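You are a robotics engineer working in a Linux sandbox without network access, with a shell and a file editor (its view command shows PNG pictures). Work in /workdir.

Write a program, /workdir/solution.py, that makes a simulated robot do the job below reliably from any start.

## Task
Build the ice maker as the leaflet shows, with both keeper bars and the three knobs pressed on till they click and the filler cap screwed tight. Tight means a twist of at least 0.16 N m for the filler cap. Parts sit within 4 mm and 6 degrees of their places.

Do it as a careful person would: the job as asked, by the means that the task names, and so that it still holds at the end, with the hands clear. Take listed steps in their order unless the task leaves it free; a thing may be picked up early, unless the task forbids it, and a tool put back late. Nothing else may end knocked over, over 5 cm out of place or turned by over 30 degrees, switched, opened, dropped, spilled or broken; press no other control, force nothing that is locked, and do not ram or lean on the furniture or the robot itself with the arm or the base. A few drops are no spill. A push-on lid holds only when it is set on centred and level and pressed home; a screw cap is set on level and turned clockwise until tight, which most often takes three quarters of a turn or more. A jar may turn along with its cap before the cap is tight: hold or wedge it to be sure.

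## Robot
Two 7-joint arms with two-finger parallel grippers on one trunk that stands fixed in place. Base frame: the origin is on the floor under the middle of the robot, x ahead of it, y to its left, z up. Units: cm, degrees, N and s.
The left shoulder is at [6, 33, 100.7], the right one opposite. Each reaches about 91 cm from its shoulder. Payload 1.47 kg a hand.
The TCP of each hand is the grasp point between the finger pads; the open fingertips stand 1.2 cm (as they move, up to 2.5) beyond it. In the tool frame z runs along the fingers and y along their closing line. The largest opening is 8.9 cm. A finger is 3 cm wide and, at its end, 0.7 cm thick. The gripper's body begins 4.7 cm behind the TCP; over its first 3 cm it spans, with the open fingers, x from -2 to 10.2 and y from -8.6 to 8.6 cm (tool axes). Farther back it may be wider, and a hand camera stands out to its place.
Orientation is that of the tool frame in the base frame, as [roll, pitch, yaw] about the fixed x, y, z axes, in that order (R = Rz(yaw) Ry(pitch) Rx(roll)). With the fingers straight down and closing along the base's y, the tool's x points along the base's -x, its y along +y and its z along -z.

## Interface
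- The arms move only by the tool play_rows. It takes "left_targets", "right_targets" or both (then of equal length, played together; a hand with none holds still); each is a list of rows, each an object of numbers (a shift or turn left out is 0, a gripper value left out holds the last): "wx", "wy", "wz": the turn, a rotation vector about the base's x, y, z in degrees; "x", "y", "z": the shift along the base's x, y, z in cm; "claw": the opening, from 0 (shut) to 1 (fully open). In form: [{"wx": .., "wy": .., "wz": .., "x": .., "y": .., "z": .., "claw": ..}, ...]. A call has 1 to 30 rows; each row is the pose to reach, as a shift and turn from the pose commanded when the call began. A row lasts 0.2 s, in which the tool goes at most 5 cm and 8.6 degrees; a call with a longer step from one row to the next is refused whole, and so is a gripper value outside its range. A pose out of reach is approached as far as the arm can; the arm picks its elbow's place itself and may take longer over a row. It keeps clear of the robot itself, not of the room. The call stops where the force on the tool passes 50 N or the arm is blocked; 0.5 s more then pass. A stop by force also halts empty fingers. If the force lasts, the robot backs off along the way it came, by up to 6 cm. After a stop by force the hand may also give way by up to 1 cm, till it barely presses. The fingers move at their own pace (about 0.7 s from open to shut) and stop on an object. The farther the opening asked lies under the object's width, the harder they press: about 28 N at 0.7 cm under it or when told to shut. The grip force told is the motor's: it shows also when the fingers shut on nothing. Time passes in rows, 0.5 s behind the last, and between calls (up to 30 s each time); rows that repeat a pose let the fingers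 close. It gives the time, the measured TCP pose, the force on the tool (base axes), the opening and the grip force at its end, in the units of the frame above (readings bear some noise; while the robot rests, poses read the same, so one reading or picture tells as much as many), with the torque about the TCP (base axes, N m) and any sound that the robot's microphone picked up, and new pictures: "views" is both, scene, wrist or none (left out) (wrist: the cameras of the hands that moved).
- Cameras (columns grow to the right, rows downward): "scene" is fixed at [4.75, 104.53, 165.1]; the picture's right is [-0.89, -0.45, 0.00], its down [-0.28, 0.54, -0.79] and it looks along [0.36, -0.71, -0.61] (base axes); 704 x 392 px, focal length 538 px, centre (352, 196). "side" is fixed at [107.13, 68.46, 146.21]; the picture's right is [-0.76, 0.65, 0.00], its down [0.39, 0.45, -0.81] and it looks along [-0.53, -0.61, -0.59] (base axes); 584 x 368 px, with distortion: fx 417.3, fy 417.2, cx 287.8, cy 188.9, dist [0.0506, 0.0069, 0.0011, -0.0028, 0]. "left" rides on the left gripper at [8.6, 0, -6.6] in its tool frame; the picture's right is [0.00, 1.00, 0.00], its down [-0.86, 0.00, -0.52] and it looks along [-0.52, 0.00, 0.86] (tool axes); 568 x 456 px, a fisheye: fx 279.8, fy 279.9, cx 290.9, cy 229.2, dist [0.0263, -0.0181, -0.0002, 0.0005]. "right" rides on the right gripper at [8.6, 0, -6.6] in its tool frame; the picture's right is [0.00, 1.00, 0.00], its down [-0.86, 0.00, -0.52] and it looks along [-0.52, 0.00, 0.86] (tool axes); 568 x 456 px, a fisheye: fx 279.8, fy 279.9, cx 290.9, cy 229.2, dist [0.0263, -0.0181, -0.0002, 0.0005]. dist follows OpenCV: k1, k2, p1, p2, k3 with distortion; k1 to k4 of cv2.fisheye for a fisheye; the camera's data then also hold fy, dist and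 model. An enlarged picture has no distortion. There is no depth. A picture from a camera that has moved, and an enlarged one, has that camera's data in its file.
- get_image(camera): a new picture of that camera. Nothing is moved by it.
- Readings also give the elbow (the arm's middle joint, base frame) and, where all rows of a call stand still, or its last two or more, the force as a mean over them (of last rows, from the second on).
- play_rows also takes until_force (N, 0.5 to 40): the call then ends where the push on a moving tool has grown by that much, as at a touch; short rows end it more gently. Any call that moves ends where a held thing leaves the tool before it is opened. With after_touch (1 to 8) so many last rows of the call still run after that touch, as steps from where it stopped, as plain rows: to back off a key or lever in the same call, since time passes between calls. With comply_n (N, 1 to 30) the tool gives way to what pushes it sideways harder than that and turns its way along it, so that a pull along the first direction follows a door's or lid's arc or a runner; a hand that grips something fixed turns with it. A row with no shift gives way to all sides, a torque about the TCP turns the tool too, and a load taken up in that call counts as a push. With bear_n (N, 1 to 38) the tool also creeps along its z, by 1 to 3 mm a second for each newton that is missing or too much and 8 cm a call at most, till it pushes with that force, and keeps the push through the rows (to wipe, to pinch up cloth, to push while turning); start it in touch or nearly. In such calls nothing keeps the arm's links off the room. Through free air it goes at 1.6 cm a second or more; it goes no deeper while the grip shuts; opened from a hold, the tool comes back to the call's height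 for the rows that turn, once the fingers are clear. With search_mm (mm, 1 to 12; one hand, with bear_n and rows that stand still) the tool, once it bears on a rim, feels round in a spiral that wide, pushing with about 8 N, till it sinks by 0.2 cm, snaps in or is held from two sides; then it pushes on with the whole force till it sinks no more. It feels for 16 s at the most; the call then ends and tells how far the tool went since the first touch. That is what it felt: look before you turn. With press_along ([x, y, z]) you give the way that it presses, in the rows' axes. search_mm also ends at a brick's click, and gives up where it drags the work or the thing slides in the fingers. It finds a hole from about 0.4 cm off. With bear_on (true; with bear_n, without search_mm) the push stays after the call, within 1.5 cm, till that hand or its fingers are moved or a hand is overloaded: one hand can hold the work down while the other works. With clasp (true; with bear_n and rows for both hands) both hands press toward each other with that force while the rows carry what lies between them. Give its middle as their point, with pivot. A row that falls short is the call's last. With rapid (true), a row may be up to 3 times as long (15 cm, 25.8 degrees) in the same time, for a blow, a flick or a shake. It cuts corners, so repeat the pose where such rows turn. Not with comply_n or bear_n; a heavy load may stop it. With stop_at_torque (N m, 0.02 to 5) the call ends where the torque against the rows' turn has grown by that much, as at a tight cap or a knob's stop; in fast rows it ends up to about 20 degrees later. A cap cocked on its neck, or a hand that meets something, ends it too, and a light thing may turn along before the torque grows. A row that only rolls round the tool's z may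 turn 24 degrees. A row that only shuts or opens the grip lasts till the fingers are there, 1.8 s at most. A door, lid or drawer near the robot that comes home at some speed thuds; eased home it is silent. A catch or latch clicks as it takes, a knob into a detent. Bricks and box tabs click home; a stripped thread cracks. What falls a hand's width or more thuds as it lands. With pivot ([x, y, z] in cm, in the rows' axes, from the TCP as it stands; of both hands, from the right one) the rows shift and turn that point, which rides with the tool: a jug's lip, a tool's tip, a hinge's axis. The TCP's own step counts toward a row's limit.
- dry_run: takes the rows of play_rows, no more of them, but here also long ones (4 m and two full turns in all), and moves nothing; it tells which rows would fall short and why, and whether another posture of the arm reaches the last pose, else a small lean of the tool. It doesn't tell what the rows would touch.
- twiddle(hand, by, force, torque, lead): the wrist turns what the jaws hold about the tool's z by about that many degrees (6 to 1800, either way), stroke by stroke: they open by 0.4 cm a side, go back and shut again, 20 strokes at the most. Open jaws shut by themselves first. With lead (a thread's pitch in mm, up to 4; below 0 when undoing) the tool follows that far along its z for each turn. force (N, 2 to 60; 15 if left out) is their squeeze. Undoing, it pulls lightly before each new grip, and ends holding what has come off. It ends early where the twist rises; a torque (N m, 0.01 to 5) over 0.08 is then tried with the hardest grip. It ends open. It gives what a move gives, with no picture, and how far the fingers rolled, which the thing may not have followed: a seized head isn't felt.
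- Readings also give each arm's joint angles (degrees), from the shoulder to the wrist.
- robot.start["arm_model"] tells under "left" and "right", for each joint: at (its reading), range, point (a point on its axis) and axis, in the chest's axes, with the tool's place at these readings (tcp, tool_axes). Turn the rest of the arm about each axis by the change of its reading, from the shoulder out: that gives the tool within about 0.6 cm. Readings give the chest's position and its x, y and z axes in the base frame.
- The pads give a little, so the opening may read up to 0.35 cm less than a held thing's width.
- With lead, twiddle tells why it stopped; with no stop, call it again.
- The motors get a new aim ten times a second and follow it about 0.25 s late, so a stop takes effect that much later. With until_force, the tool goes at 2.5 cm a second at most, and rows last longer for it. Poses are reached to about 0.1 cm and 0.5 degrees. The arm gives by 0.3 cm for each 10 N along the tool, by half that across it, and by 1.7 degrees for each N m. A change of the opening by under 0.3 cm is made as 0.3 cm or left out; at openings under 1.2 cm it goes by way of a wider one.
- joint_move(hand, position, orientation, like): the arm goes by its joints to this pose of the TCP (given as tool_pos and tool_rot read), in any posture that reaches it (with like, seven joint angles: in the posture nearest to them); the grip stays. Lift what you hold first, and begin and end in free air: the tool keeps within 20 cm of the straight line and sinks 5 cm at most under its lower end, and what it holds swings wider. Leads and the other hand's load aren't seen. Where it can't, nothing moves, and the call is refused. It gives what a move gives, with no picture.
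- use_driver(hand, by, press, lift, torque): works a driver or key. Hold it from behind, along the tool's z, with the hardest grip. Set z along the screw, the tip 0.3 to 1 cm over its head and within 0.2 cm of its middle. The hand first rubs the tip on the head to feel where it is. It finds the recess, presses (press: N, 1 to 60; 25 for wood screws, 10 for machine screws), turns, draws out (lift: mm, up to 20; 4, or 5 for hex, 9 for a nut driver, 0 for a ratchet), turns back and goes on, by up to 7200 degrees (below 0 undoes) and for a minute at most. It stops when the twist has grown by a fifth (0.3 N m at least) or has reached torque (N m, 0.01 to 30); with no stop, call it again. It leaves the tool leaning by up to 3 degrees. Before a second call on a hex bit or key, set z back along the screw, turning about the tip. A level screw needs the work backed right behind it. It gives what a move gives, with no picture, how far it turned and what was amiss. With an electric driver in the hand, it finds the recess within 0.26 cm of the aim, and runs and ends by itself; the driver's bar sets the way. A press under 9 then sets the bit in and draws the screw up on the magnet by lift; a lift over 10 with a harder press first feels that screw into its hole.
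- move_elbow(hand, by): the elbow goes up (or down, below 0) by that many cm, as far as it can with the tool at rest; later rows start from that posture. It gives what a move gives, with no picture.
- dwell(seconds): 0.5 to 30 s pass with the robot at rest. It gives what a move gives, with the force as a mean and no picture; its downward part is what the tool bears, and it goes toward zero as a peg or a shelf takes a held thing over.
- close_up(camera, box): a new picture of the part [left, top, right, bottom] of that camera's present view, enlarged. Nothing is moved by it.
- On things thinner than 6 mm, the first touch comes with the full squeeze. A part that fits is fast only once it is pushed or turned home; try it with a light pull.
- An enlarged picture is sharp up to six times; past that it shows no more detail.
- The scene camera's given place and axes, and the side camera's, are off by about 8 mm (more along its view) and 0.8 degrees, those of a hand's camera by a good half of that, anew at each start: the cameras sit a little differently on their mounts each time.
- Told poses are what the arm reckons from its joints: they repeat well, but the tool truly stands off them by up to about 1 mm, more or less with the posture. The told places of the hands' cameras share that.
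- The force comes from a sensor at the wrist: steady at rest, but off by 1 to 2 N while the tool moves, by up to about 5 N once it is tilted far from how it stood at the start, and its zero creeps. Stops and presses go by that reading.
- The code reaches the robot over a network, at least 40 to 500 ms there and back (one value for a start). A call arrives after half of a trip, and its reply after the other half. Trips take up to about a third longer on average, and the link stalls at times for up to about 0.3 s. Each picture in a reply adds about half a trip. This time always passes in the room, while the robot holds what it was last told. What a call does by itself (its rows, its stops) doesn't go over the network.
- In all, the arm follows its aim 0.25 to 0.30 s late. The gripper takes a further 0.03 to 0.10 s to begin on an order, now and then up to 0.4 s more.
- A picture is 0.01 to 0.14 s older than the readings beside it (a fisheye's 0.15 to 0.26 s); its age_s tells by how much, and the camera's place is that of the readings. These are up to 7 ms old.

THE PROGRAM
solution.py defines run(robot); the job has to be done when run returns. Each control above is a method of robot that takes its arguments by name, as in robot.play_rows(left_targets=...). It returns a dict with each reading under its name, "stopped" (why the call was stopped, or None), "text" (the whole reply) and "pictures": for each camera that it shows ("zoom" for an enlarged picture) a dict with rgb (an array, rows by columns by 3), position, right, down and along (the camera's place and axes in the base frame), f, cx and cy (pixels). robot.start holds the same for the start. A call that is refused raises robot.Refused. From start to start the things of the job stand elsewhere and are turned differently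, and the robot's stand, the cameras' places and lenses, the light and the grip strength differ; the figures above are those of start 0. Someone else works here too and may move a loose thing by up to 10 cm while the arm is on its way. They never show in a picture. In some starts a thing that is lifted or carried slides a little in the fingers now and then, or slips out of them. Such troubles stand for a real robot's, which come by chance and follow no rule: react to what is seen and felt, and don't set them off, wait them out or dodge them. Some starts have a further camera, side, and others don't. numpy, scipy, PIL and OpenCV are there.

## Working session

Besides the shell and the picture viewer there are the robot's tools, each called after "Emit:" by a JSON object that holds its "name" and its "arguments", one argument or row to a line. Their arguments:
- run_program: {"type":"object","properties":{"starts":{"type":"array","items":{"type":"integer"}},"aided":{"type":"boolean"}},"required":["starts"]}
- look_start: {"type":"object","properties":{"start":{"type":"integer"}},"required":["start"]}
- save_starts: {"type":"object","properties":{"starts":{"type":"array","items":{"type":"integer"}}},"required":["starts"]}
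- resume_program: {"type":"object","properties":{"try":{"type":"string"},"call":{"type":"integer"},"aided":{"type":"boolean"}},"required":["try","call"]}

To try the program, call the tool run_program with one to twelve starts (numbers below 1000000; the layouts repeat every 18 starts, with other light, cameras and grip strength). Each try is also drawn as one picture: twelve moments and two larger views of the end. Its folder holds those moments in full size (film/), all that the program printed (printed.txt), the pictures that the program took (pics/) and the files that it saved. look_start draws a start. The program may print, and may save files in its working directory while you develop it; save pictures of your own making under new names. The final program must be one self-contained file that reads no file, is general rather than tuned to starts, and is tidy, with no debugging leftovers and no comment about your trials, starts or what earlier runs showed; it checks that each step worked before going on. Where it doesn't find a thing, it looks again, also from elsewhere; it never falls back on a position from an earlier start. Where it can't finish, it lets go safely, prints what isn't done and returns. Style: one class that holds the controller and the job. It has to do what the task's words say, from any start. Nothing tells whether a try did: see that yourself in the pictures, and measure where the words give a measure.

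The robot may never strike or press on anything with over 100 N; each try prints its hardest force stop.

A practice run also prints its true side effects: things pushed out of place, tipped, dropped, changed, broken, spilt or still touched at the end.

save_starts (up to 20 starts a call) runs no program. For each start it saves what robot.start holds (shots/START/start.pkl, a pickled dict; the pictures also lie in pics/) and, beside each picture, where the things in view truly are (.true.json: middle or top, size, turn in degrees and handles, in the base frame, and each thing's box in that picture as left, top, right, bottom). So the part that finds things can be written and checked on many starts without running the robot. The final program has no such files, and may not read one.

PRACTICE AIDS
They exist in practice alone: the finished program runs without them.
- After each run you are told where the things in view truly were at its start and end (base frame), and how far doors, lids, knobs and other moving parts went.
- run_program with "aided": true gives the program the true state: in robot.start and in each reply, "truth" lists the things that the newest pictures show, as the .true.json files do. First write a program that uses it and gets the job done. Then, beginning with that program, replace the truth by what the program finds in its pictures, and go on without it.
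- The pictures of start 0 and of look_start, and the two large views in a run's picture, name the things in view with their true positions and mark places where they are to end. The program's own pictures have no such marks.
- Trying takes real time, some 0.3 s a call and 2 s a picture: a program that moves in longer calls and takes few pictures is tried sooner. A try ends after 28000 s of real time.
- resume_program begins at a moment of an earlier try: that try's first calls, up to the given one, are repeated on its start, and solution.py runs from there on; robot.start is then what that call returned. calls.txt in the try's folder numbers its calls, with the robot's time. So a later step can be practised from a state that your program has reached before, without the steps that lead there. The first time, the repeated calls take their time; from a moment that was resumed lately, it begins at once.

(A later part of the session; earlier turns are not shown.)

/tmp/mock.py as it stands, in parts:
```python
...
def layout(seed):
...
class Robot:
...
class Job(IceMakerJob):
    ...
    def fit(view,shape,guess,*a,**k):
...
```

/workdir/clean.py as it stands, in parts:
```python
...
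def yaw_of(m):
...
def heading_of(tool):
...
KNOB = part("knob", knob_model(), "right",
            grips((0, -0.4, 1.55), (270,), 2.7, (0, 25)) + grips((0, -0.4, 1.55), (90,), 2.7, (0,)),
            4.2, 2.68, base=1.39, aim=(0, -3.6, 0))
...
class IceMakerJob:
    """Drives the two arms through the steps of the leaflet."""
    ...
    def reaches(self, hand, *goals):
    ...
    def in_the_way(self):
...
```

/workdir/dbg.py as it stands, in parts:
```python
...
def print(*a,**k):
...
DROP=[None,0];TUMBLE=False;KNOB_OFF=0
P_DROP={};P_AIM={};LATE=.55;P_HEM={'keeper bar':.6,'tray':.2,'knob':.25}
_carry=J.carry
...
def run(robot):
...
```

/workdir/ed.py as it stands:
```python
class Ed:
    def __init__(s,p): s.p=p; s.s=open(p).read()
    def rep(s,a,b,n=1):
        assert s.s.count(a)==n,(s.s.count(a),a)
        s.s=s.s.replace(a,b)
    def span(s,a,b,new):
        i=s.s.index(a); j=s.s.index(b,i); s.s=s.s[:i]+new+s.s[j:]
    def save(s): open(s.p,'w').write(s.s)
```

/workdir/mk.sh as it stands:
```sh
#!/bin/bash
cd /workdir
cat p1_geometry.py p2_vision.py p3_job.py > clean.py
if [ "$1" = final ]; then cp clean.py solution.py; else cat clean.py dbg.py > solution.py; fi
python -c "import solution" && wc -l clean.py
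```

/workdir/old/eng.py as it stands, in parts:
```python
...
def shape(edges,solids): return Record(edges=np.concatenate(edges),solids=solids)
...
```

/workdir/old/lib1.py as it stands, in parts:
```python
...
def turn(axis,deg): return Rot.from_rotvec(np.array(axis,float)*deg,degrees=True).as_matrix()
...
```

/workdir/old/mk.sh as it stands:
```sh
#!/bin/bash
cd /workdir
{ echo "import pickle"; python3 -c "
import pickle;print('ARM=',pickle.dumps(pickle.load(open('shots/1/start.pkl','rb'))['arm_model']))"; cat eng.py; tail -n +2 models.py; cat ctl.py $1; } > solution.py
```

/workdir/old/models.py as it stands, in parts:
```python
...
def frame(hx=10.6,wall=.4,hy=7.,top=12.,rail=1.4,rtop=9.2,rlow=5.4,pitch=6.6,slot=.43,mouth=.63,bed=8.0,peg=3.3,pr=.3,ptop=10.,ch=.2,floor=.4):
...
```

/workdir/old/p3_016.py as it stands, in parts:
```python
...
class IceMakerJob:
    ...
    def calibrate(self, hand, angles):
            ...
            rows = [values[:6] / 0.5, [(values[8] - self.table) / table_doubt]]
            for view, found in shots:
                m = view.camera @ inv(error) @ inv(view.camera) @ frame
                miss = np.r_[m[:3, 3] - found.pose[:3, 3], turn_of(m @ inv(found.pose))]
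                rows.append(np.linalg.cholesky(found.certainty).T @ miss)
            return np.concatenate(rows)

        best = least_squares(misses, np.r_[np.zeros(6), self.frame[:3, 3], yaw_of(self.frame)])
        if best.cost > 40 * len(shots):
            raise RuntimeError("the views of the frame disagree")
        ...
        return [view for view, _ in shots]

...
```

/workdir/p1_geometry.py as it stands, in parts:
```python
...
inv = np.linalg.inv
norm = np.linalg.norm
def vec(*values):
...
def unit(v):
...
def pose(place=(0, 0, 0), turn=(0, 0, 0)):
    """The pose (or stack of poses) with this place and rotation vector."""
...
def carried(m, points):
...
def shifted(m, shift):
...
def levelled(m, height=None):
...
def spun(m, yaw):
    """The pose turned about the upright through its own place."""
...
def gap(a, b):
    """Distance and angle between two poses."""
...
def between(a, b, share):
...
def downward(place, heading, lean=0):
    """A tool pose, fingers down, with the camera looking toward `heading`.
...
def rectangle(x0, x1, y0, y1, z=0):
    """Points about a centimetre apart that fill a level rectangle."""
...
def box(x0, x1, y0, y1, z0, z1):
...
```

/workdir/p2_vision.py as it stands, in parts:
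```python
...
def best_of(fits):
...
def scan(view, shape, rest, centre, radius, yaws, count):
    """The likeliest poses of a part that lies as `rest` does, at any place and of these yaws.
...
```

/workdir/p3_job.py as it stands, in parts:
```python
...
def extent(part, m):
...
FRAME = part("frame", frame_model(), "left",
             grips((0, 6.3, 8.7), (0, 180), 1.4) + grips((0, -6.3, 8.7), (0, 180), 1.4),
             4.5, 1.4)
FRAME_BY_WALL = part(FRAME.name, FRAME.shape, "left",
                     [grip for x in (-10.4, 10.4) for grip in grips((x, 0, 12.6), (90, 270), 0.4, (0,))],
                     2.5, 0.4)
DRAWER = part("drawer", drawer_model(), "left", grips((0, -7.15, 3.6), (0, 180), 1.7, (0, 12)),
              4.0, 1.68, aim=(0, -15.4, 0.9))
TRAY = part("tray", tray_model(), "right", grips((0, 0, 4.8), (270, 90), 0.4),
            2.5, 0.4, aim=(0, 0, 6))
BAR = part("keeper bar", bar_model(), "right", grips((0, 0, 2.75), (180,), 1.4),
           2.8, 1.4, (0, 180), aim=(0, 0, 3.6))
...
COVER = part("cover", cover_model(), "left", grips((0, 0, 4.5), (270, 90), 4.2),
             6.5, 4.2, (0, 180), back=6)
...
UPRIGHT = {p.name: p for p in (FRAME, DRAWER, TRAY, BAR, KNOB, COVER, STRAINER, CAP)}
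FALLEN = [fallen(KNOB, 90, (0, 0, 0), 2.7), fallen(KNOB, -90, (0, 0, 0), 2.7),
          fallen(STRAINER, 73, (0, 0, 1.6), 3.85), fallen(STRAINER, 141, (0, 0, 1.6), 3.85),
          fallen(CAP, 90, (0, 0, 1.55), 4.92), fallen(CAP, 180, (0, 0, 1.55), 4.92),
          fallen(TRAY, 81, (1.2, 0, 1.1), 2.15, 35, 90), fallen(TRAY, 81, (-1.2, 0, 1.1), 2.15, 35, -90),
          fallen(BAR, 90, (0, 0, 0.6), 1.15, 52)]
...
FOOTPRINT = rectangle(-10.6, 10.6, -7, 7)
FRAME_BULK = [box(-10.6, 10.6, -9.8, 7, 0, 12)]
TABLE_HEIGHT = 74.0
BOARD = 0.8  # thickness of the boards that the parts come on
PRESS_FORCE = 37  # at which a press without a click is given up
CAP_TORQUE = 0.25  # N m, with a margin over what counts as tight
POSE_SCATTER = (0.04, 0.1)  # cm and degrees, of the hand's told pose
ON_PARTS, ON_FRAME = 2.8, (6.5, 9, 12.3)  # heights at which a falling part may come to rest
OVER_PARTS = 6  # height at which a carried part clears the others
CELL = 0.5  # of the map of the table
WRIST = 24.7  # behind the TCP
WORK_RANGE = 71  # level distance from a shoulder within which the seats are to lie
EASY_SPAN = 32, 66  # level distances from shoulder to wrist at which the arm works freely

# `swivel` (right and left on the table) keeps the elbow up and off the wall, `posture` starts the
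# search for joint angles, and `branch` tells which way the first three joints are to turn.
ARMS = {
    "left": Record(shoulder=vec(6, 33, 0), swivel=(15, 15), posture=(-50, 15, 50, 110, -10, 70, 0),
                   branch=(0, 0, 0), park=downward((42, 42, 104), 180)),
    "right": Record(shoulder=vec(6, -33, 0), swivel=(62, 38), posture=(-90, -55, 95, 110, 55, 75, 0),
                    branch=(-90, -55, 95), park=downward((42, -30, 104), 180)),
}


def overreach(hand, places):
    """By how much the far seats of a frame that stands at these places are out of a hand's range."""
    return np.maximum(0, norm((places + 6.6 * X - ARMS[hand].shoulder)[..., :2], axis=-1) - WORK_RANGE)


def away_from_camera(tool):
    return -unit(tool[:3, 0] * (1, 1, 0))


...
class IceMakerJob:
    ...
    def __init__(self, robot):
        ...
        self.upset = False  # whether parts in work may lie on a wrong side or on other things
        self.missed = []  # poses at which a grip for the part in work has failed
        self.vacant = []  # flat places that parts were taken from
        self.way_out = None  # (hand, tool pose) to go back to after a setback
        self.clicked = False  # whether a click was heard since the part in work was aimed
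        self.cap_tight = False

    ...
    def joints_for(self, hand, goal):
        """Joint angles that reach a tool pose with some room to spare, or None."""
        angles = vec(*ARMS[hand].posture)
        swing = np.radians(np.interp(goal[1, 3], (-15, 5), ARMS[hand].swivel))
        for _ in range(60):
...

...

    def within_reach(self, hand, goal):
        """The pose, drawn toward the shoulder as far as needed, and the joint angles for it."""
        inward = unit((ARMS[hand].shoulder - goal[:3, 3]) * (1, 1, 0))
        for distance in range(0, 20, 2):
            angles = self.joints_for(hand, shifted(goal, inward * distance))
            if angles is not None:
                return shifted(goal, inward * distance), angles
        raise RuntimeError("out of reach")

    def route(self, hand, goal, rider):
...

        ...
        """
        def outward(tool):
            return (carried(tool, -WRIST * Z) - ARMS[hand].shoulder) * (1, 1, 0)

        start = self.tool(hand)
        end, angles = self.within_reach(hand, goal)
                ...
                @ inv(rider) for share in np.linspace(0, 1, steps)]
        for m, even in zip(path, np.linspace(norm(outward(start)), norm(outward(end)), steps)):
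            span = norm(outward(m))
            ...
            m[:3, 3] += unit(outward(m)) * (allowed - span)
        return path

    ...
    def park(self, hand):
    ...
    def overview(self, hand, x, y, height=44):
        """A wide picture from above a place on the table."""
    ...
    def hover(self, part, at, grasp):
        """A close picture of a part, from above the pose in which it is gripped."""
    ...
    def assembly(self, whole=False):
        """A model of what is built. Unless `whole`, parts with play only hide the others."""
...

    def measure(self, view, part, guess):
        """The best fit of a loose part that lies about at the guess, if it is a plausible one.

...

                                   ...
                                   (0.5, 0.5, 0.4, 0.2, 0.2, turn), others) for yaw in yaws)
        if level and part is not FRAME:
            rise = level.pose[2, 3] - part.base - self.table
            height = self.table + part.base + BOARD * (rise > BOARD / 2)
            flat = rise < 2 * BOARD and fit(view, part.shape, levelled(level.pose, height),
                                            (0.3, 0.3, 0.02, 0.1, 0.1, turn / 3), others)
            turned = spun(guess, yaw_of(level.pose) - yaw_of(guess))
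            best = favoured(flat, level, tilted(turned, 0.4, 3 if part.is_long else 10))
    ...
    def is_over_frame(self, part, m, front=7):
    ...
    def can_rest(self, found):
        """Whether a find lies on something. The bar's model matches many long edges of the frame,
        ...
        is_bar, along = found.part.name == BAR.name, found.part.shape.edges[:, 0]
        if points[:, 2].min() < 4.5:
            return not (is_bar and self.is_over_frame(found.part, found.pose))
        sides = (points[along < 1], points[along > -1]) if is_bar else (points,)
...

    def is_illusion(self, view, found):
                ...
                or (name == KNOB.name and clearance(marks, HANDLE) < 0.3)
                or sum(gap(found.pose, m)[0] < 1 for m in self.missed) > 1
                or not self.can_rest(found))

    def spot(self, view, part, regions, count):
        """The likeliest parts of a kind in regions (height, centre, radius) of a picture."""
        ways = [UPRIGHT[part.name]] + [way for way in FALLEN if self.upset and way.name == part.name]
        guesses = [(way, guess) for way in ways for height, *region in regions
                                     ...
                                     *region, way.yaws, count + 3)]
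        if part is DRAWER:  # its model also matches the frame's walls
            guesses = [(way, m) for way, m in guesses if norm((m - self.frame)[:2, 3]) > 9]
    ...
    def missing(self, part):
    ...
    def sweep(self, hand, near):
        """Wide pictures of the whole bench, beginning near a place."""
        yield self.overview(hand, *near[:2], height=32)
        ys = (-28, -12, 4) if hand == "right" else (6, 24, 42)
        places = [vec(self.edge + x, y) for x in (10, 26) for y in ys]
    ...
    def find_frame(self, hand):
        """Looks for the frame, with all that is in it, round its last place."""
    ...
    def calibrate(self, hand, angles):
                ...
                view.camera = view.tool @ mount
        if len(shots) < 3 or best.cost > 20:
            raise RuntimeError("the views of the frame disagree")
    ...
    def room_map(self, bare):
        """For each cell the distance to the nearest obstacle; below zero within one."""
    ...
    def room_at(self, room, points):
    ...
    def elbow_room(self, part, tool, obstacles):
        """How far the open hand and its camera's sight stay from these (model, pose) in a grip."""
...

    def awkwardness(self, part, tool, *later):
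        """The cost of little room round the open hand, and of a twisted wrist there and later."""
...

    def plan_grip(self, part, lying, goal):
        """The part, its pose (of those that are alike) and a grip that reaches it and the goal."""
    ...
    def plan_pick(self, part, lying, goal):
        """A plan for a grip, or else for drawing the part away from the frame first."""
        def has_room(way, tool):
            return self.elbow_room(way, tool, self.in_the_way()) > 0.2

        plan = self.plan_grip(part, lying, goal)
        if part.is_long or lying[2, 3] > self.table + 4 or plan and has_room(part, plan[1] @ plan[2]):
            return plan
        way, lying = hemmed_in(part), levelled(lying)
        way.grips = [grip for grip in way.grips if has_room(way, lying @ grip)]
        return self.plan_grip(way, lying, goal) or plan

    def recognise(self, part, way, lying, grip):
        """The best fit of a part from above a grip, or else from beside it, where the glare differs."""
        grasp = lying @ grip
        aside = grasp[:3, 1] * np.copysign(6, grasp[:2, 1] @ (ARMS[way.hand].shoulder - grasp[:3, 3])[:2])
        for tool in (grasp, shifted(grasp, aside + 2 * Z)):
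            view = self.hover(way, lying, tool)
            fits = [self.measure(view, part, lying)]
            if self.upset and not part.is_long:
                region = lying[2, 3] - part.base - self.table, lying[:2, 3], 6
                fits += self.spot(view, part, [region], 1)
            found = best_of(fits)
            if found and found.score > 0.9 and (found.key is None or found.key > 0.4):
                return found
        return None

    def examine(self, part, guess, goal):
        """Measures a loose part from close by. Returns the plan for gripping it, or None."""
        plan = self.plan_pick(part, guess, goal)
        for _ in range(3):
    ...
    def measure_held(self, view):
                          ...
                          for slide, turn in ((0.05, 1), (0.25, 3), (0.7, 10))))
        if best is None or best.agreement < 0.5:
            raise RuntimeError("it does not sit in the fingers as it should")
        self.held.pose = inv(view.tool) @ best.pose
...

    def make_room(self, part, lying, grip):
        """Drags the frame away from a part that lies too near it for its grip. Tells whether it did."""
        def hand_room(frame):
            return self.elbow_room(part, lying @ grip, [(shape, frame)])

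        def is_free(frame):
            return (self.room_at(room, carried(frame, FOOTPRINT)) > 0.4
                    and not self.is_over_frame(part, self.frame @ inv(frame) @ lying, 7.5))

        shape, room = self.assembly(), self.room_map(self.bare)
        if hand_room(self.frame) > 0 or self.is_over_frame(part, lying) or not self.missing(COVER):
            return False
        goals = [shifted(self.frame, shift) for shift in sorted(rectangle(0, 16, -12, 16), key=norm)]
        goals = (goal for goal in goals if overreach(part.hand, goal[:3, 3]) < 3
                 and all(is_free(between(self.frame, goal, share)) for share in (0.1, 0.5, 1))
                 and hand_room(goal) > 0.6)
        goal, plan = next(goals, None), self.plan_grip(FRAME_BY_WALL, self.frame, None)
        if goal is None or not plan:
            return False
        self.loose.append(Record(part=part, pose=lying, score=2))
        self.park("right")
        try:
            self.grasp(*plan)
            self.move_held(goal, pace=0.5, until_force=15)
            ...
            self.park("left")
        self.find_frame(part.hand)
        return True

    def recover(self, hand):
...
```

```bash
cd /workdir && cp p1_geometry.py old/p1_027.py && cp p2_vision.py old/p2_027.py && cp p3_job.py old/p3_027.py && cat > e1.py <<'E'
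from ed import Ed
e=Ed('p3_job.py')
e.rep('''FRAME_BULK = [box(-10.6, 10.6, -9.8, 7, 0, 12)]
''','''FRAME_BULK = [box(-10.6, 10.6, -9.8, 7, 0, 12)]
FRAME_FILL = [box(-10.6, 10.6, -7, 7, 0, 9.2), box(-10.6, -8.6, -7, 7, 0, 12),
              box(8.6, 10.6, -7, 7, 0, 12)]
CUP_PITCH = 2.6  # a tray shifted by this much looks much the same
''')
e.rep('''OVER_PARTS = 6 ''','''LOW = 4.5  # height under which a part lies on the table or on another part, not on the frame
OVER_PARTS = 6 ''')
e.rep('''arm works freely
''','''arm works freely
LEAST_SPAN = 22  # under this one the arm folds and swings its elbow out
''')
e.span('# `swivel` (right','def overreach','''# `swivel` (right and left on the table) keeps the elbow up and off the wall, `posture` starts the
# search for joint angles, and `branch` tells which way the first three joints are to turn. Within
# `zone` (along y) a hand is clear of the other one when that is parked.
ARMS = {
    "left": Record(shoulder=vec(6, 33, 0), park=downward((42, 48, 104), 180), zone=(-11, 70),
                   swivel=(15, 15), posture=(-50, 15, 50, 110, -10, 70, 0), branch=(0, 0, 0)),
    "right": Record(shoulder=vec(6, -33, 0), park=downward((42, -30, 104), 180), zone=(-48, 29),
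                    swivel=(62, 38), posture=(-90, -55, 95, 110, 55, 75, 0), branch=(-90, -55, 95)),
}


def outward(hand, tool):
    """The level way from the shoulder to the wrist."""
    return (carried(tool, -WRIST * Z) - ARMS[hand].shoulder) * (1, 1, 0)


''')
e.span('def overreach','def away_from_camera','''def overreach(hand, places):
    """By how much the far seats of a frame at these places are out of a hand's range."""
    spans = norm((places + 6.6 * X - ARMS[hand].shoulder)[..., :2], axis=-1)
    return np.maximum(0, spans - WORK_RANGE)


''')
e.rep('''        angles = vec(*ARMS[hand].posture)
''','''        right, left = ARMS[hand].zone
        if not right < goal[1, 3] < left or norm(outward(hand, goal)) < LEAST_SPAN:
            return None
        angles = vec(*ARMS[hand].posture)
''')
e.span('    def within_reach','        raise RuntimeError("out of reach")','''    def within_reach(self, hand, goal):
        """The pose, shifted into the arm's range as far as needed, and the joint angles for it."""
        middle = ARMS[hand].shoulder + 45 * X * (norm(outward(hand, goal)) < 45)
        way = unit((middle - goal[:3, 3]) * (1, 1, 0))
        for distance in range(0, 22, 2):
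            angles = self.joints_for(hand, shifted(goal, way * distance))
            if angles is not None:
                return shifted(goal, way * distance), angles
''')
e.rep('''        def outward(tool):
            return (carried(tool, -WRIST * Z) - ARMS[hand].shoulder) * (1, 1, 0)

''','')
e.span('        for m, even in zip(path, np.linspace(norm(outward(start))','        return path','''        spans = np.linspace(norm(outward(hand, start)), norm(outward(hand, end)), steps)
        for m, even in zip(path, spans):
            span = norm(outward(hand, m))
            allowed = np.clip(span, min(even, EASY_SPAN[0]), max(even, EASY_SPAN[1]))
            m[:3, 3] += unit(outward(hand, m)) * (allowed - span)
''')
e.span('''        if level and part is not FRAME:
''','''            turned = spun(guess''','''        if level and part is not FRAME:
            ground = self.grounded(view, part, level.pose)
            flat = ground is not None and fit(view, part.shape, ground,
                                              (0.3, 0.3, 0.02, 0.1, 0.1, turn / 3), others)
''')
e.rep('''    def measure(self, view, part, guess):
''','''    def grounded(self, view, part, m):
        """A low pose moved along the line of sight onto the table or a board, or else None."""
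        ray, rise = m[:3, 3] - view.camera[:3, 3], m[2, 3] - part.base - self.table
        on_table, on_board = (levelled(shifted(m, ray * (height - rise) / ray[2]))
                              for height in (0, BOARD))
        if self.upset and rise < LOW and self.room_at(self.bare, extent(part, on_table)):
            return on_table
        return on_table if rise < BOARD / 2 else on_board if rise < 2 * BOARD else None

    def measure(self, view, part, guess):
''')
e.rep('''        if points[:, 2].min() < 4.5:
''','''        if points[:, 2].min() < LOW:
''')
e.rep('''                or sum(gap(found.pose, m)[0] < 1 for m in self.missed) > 1
                or not self.can_rest(found))
''','''                or sum(gap(found.pose, m)[0] < 1 for m in self.missed) > 1 + (found.score > 1.2)
                or found.pose[0, 3] < self.edge - 1 or not self.can_rest(found))

    def is_convincing(self, found):
        """Whether a find from close by is one to act on. Long straight edges match other things
        more easily, and so does any blue part among the trays."""
        part = found.part
        needed = 1.15 if part.name == BAR.name else 1.0 if part is TRAY or part is COVER else 0.9
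        if found.pose[2, 3] - part.base > self.table + LOW and part.shape.colour == "blue":
            needed = 1.03
        return found.score > needed and (found.key is None or found.key > 0.4)
''')
e.span('        ways = [UPRIGHT[part.name]] + [way','        if part is DRAWER:  # its','''        ways = [UPRIGHT[part.name]] + [w for w in FALLEN if self.upset and w.name == part.name]
        guesses = [(way, guess) for way in ways for height, *region in regions
                   if height < LOW or way is TRAY or way.name != TRAY.name
                   for guess in scan(view, way.shape, pose(Z * (self.table + way.base + height)),
                                     *region, way.yaws, count + 3)]
''')
e.rep('''        yield self.overview(hand, *near[:2], height=32)
''','''        yield self.overview(hand, max(near[0], self.edge + 8), np.clip(near[1], *ARMS[hand].zone),
                            height=32)
''')
e.rep('best.cost > 20','best.cost > 40')
e.rep('''    def awkwardness(self''','''    def room_beside(self, part, tool, frame):
        """The same for a grip beside the assembly, into whose hollows the hand must not reach."""
        filled = Record(solids=self.assembly().solids + FRAME_FILL)
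        return self.elbow_room(part, tool, [(filled, frame)])

    def awkwardness(self''')
e.span('''        def has_room(way, tool):''','''        way, lying = hemmed_in''','''        def has_room(way, tool):
            return self.room_beside(way, tool, self.frame) > 0.2

        plan = self.plan_grip(part, lying, goal)
        if (part.is_long or lying[2, 3] > self.table + LOW
                or plan and has_room(part, plan[1] @ plan[2])):
            return plan
''')
e.span('''    def recognise''','''    def examine''','''    def recognise(self, part, way, lying, grip):
        """The best fit of a part from above a grip or, as the glare differs, from beside it."""
        grasp = lying @ grip
        homeward = ARMS[way.hand].shoulder - grasp[:3, 3]
        aside = grasp[:3, 1] * np.copysign(6, grasp[:2, 1] @ homeward[:2])
        shifts = (0, -CUP_PITCH, CUP_PITCH) if self.upset and part is TRAY else (0,)
        for tool in (grasp, shifted(grasp, aside + 2 * Z)):
            view = self.hover(way, lying, tool)
            fits = [self.measure(view, part, lying @ pose(shift * Y)) for shift in shifts]
            if self.upset and not part.is_long:
                region = lying[2, 3] - part.base - self.table, lying[:2, 3], 6
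                fits += self.spot(view, part, [region], 1)
            found = best_of(fits)
            if found and self.is_convincing(found):
                return found
        return None

''')
e.rep('''        if best is None or best.agreement < 0.5:
            raise RuntimeError("it does not sit in the fingers''','''        if best is None or best.agreement < (0.65 if part is TRAY else 0.5):
            raise RuntimeError("it does not sit in the fingers''')
e.span('''    def make_room''','''        self.loose.append(Record(part=part, pose=lying, score=2))
        self.park("right")''','''    def make_room(self, part, lying, grip):
        """Drags the frame away from a part that lies too near it to be gripped, if need be."""
        def is_free(frame):
            return (self.room_at(room, carried(frame, FOOTPRINT)) > 0.4
                    and not self.is_over_frame(part, self.frame @ inv(frame) @ lying, 7.5))

        def serves(frame):
            return (all(is_free(between(self.frame, frame, share)) for share in (0.1, 0.5, 1))
                    and self.room_beside(part, lying @ grip, frame) > 0.6)

        if (self.room_beside(part, lying @ grip, self.frame) > 0 or self.is_over_frame(part, lying)
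                or not self.missing(COVER)):
            return False
        room, shifts = self.room_map(self.bare), rectangle(-12, 16, -12, 16)
        places = self.frame[:3, 3] + shifts
        stretch = overreach(part.hand, places)
        usable = (stretch < 5) & (places[:, 0] > self.edge + 10.5) & (abs(places[:, 1] - 8) < 12)
        goals = (shifted(self.frame, shifts[k])
                 for k in np.argsort(norm(shifts, axis=1) + 2 * stretch) if usable[k])
        goal, plan = next(filter(serves, goals), None), self.plan_grip(FRAME_BY_WALL, self.frame)
        if goal is None or not plan:
            return False
''')
e.rep('''        self.find_frame(part.hand)
        return True
''','''        self.missed = []
        self.find_frame(part.hand)
        return True
''')
e.rep('def plan_grip(self, part, lying, goal):','def plan_grip(self, part, lying, goal=None):')
e.rep('self.plan_grip(way, lying, goal) or plan','self.plan_grip(way, lying) or plan')
e.save()
E
PYTHONPATH=/workdir python e1.py && ./mk.sh && sed -n 80,140p mock.py
```

```text
1910 clean.py
                        if o.built: o.pose=new@inv(th.pose)@o.pose
                    th.pose=new
                else:
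                    seat=min(SEATS[th.part.name],key=lambda m:gap(f@m,th.pose)[0])
                    if gap(f@seat,th.pose)[0]<(11 if th.part is DRAWER else 1.5):
                        th.built=True;th.pose=f@(pose((0,-9.5,.2)) if th.part is DRAWER else seat)
                    else: th.pose=levelled(th.pose,74.8+th.part.base)
            if not s.hold[h]: s.o[h]=w
        elif not s.hold[h]:
            if s.ctx=='cap': s.o[h]=4.92;return
            s.o[h]=0
            if s.ctx=='grasp':
                th=min((o for o in s.w.things if o.part.name==s.want.name),key=lambda o:gap(o.pose,t)[0]);s.hold[h]=th,inv(t)@th.pose;s.want is th.part or s.note('HEMMED %s %s yaw %.0f'%(th.part.name,(inv(s.w.things[0].pose)@th.pose)[:3,3].round(1),yaw_of(th.pose)));s.o[h]=th.part.width
    def play_rows(s,left_targets=None,right_targets=None,**kw):
        s.n+=1
        for h,rows in (('left',left_targets),('right',right_targets)):
            if not rows: continue
            t0=s.T(h);last=t0
            gs=[shifted(pose(t0[:3,3],[r.get(k,0) for k in('wx','wy','wz')])@shifted(t0,-t0[:3,3]),[r.get(k,0) for k in 'xyz']) for r in rows]
            for g in gs:
                d,a=gap(last,g);roll=a>1 and abs(unit(turn_of(g@inv(last)))@g[:3,2])>.99;last=g
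                if d>5 or a>(24 if roll else 8.6): s.note('refused');raise s.Refused('long step')
            for r,g in zip(rows,gs):
                if 'claw' in r: s.claw(h,r['claw']*8.9)
                if not is_near(s.T(h),g,.005,.02):
                    s.ik(h,g);s.follow(h);s.collide(h)
                if s.ctx=='cap' and 'bear_n' in kw:
                    s.turned+=4
                    if s.turned>320 and 'stop_at_torque' in kw: return s.reply('tight')
                if not is_near(s.T(h),g,.5,2): s.note('short %s q%s at %s'%(h,s.q[h].round().astype(int).tolist(),g[:3,3].round(1)));break
            if VERB: print('  ',s.ctx,h,s.T(h)[:3,3].round(1),round(heading_of(s.T(h))),s.q[h].round(),file=sys.stderr)
        if s.ctx=='push' and 'until_force' in kw: s.w.things[1].pose=s.w.things[0].pose@pose(.5*Z)
        return s.reply(text='heard: click' if s.ctx=='press' else '')
    def joint_move(s,hand,position,orientation,like):
        s.q[hand]=vec(*like);return s.reply()
class Job(IceMakerJob):
    def overview(s,*a,**k): return IceMakerJob.overview(s,*a,**k)
    def look(s,hand,points,margin): return Record(tool=s.tool(hand))
    def truth(s,part): return [Record(part=part,pose=t.pose@(pose(turn=Z*180) if part is FRAME and s.flip else pose()),score=1.2,key=None) for t in s.robot.w.things if t.part is part and not t.built]
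    def spot(s,view,part,regions,count): return s.truth(part)
    def measure(s,view,part,guess): return min(s.truth(part),key=lambda t:gap(t.pose,guess)[0],default=None)
    def in_view(s,view): return 0,0
    def faces_right(s,views):
        if s.flip and len(views)==4: s.flip=False;return False
        return True
    def chart(s,view):
        w=s.robot.w;g=s.grid;s.seen[:]=True;b=g[...,0]>w.edge
        for x,y,hx,hy in w.boards: b&=~((abs(g[...,0]-x)<hx)&(abs(g[...,1]-y)<hy))
        s.bare[:]=b&~s.covered(w.things[1].pose,10,7)
    def calibrate(s,hand,angles): return [s.view_frame(hand,*a) for a in angles]
    def track(s,*a,**k): return True
    def find_frame(s,hand): pass
    def measure_held(s,view): pass
    def check_seat(s,*a): pass
def ctx(name,label):
    f=getattr(IceMakerJob,name)
    def g(s,*a,**k):
        old=s.robot.ctx;s.robot.ctx=label(s,*a) if callable(label) else label
        if name=='grasp': s.robot.want=a[0]
        try: return f(s,*a,**k)
        finally: s.robot.ctx=old
```

```bash
cd /workdir && cat > e1.py <<'E'
from ed import Ed
e=Ed('p3_job.py')
e.rep('''        if self.upset and rise < LOW and self.room_at(self.bare, extent(part, on_table)):
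            return on_table
''','''        if (self.upset and rise < LOW
                and self.room_at(self.room_map(self.bare), extent(part, on_table)) > -1):
            return on_table
''')
e.save()
E
PYTHONPATH=/workdir python e1.py && ./mk.sh && (python mock.py 0 20 > m_a.txt 2>&1 & python mock.py 20 40 > m_b.txt 2>&1; wait; cat m_a.txt m_b.txt | cut -c1-220)
```

```text
1911 clean.py
0 edge 39 F(60,8,-170) ok  8s
1 edge 36 F(64,7,-28) ok  8s
2 edge 32 F(51,11,82) ok  10s
3 edge 29 F(49,8,6) ok ['grasp: HEMMED knob [ -6.9 -16.2   2.2] yaw 75', 'knob: hand under table'] 10s
4 edge 44 F(62,11,-44) ok  9s
5 edge 41 F(69,12,-96) ok ['carry frame: frame hits cover'] 9s
6 edge 37 F(62,7,65) ok  9s
7 edge 38 F(59,7,134) ok  9s
8 edge 33 F(55,11,-17) ok  8s
9 edge 42 F(68,13,150) ok  8s
10 edge 44 F(69,15,-27) ok  11s
11 edge 30 F(48,4,154) ok  9s
12 edge 32 F(52,7,-97) ok  8s
13 edge 42 F(63,3,161) ok  8s
14 edge 42 F(68,12,17) ok  8s
15 edge 39 F(65,7,-15) ok  7s
16 edge 37 F(63,5,70) ok  8s
17 edge 42 F(64,11,85) ok  8s
18 edge 35 F(59,11,-9) ok  7s
19 edge 35 F(54,7,79) ok  7s
20 edge 33 F(56,8,179) ok  8s
21 edge 41 F(60,11,173) ok  8s
22 edge 34 F(59,9,176) ok  8s
23 edge 39 F(59,5,78) ok  8s
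24 edge 33 F(57,10,25) ok  9s
25 edge 31 F(52,2,-110) ok  9s
26 edge 36 F(60,5,20) ok  8s
27 edge 40 F(60,9,-161) ok  10s
28 edge 42 F(69,16,12) ok ['push: short right q[-131, -61, 155, 21, 22, 100, -50] at [54.1 13.4 98. ]'] 9s
29 edge 29 F(49,4,-173) ok  8s
30 edge 32 F(53,4,-36) ok  7s
31 edge 43 F(66,12,-166) ok  8s
32 edge 31 F(52,12,170) ok  9s
33 edge 35 F(56,11,-51) ok  8s
34 edge 28 F(55,11,-173) ok  8s
35 edge 34 F(61,3,-180) ok  8s
36 edge 31 F(53,12,4) ok  7s
37 edge 40 F(65,7,-18) ok  7s
38 edge 36 F(60,16,-166) ok  7s
39 edge 36 F(57,5,-177) ok  7s
```

```bash
cd /workdir && sed -n 140,175p mock.py; cat > t1.py <<'E'
import sys;sys.argv=['x','0','0']
from mock import *
_pp=IceMakerJob.plan_pick
def pp(s,part,lying,goal):
    r=_pp(s,part,lying,goal)
    if part is KNOB and r[0] is not KNOB:
        print('frame',s.frame[:3,3],yaw_of(s.frame),'knob',lying[:3,3],yaw_of(lying),file=sys.stderr)
        for g in part.grips:
            t=lying@g;print(round(heading_of(t)),s.reaches('right',t),s.reaches('right',shifted(t,7*Z)),s.reaches('right',shifted(goal@g,7*Z)),round(s.room_beside(part,t,s.frame),2),round(s.elbow_room(part,t,s.in_the_way()),2),norm(outward('right',t)),file=sys.stderr)
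    return r
IceMakerJob.plan_pick=pp
w=layout(3);r=Robot(w);j=Job(r);r.job=j;j.flip=False;j.run()
E
python t1.py 2>&1 | tail -12
```

```text
        finally: s.robot.ctx=old
    setattr(Job,name,g)
for n,l in dict(grasp='grasp',press_home='press',push_drawer_home='push',screw_cap='cap',let_go='letgo',carry=lambda s,*a:'carry '+s.held.part.name,hover=lambda s,p,*a:'hover '+p.name,insert_knob='knob',insert_drawer='drawer',park='park',overview='overview',view_frame='viewframe').items(): ctx(n,l)
def run1(seed):
    w=layout(seed);r=Robot(w);j=Job(r);j.flip=w.rng.random()<.15
    clean.blueness=lambda im:np.zeros(1);Record.__class__
    def fit(view,shape,guess,*a,**k):
        return Record(pose=w.things[1].pose if shape is DRAWER.shape else guess,agreement=1,tint=1,score=1)
    clean.fit=fit;look=Job.look;Job.look=lambda s,h,*a:Record(tool=s.tool(h),image=None)
    o=io.StringIO();t=time.time()
    with contextlib.redirect_stdout(o): j.run()
    out=o.getvalue().strip().split('\n');f=layout(seed).things[0].pose
    print(seed,'edge %.0f F(%.0f,%.0f,%.0f)'%(w.edge,*f[:2,3],yaw_of(f)),'ok' if len(out)==1 and 'built' in out[0] else sorted(set(out),key=out.index),r.notes or '','%.0fs'%(time.time()-t),flush=True)
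if __name__=='__main__':
    for seed in range(int(sys.argv[1]),int(sys.argv[2])): run1(seed)
    stage()
    ~~~~~^^
  File "/workdir/clean.py", line 1884, in build
    self.stand_frame_for_drawer()
    ~~~~~~~~~~~~~~~~~~~~~~~~~~~^^
  File "/workdir/clean.py", line 1722, in stand_frame_for_drawer
    self.survey()
    ~~~~~~~~~~~^^
  File "/workdir/clean.py", line 1321, in survey
    self.wood = 0.62 * np.percentile(blueness(views[0].image), 15)
                                              ^^^^^^^^^^^^^^
AttributeError: 'types.SimpleNamespace' object has no attribute 'image'
```

```bash
cd /workdir && sed -i '$d' t1.py && echo "run1(3)" >> t1.py && python t1.py 2>&1 | tail -12
```

```text
frame [42.5 10.  74. ] 0.0 knob [35.61321126 -6.24       76.19      ] 74.50743443602447
-15 False True True -0.17 -0.17 40.12868417620285
-15 False False True 0.8 0.8 47.34493420327238
165 True True True -0.17 -0.17 40.128684176202846
frame [42.5 10.  74. ] 0.0 knob [35.61321126 -6.24       76.19      ] 74.50743443602447
-15 False True True -0.17 -0.17 40.12868417620285
-15 False False True 0.8 0.8 47.34493420327238
165 True True True -0.17 -0.17 40.128684176202846
3 edge 29 F(49,8,6) ok ['grasp: HEMMED knob [ -6.9 -16.2   2.2] yaw 75', 'knob: hand under table'] 9s
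```

```bash
cd /workdir && sed -i "s/P_HEM={'keeper bar':.6,'tray':.2,'knob':.25}/P_HEM={'keeper bar':.5,'knob':.2}/" dbg.py && ./mk.sh
```

```text
1911 clean.py
```

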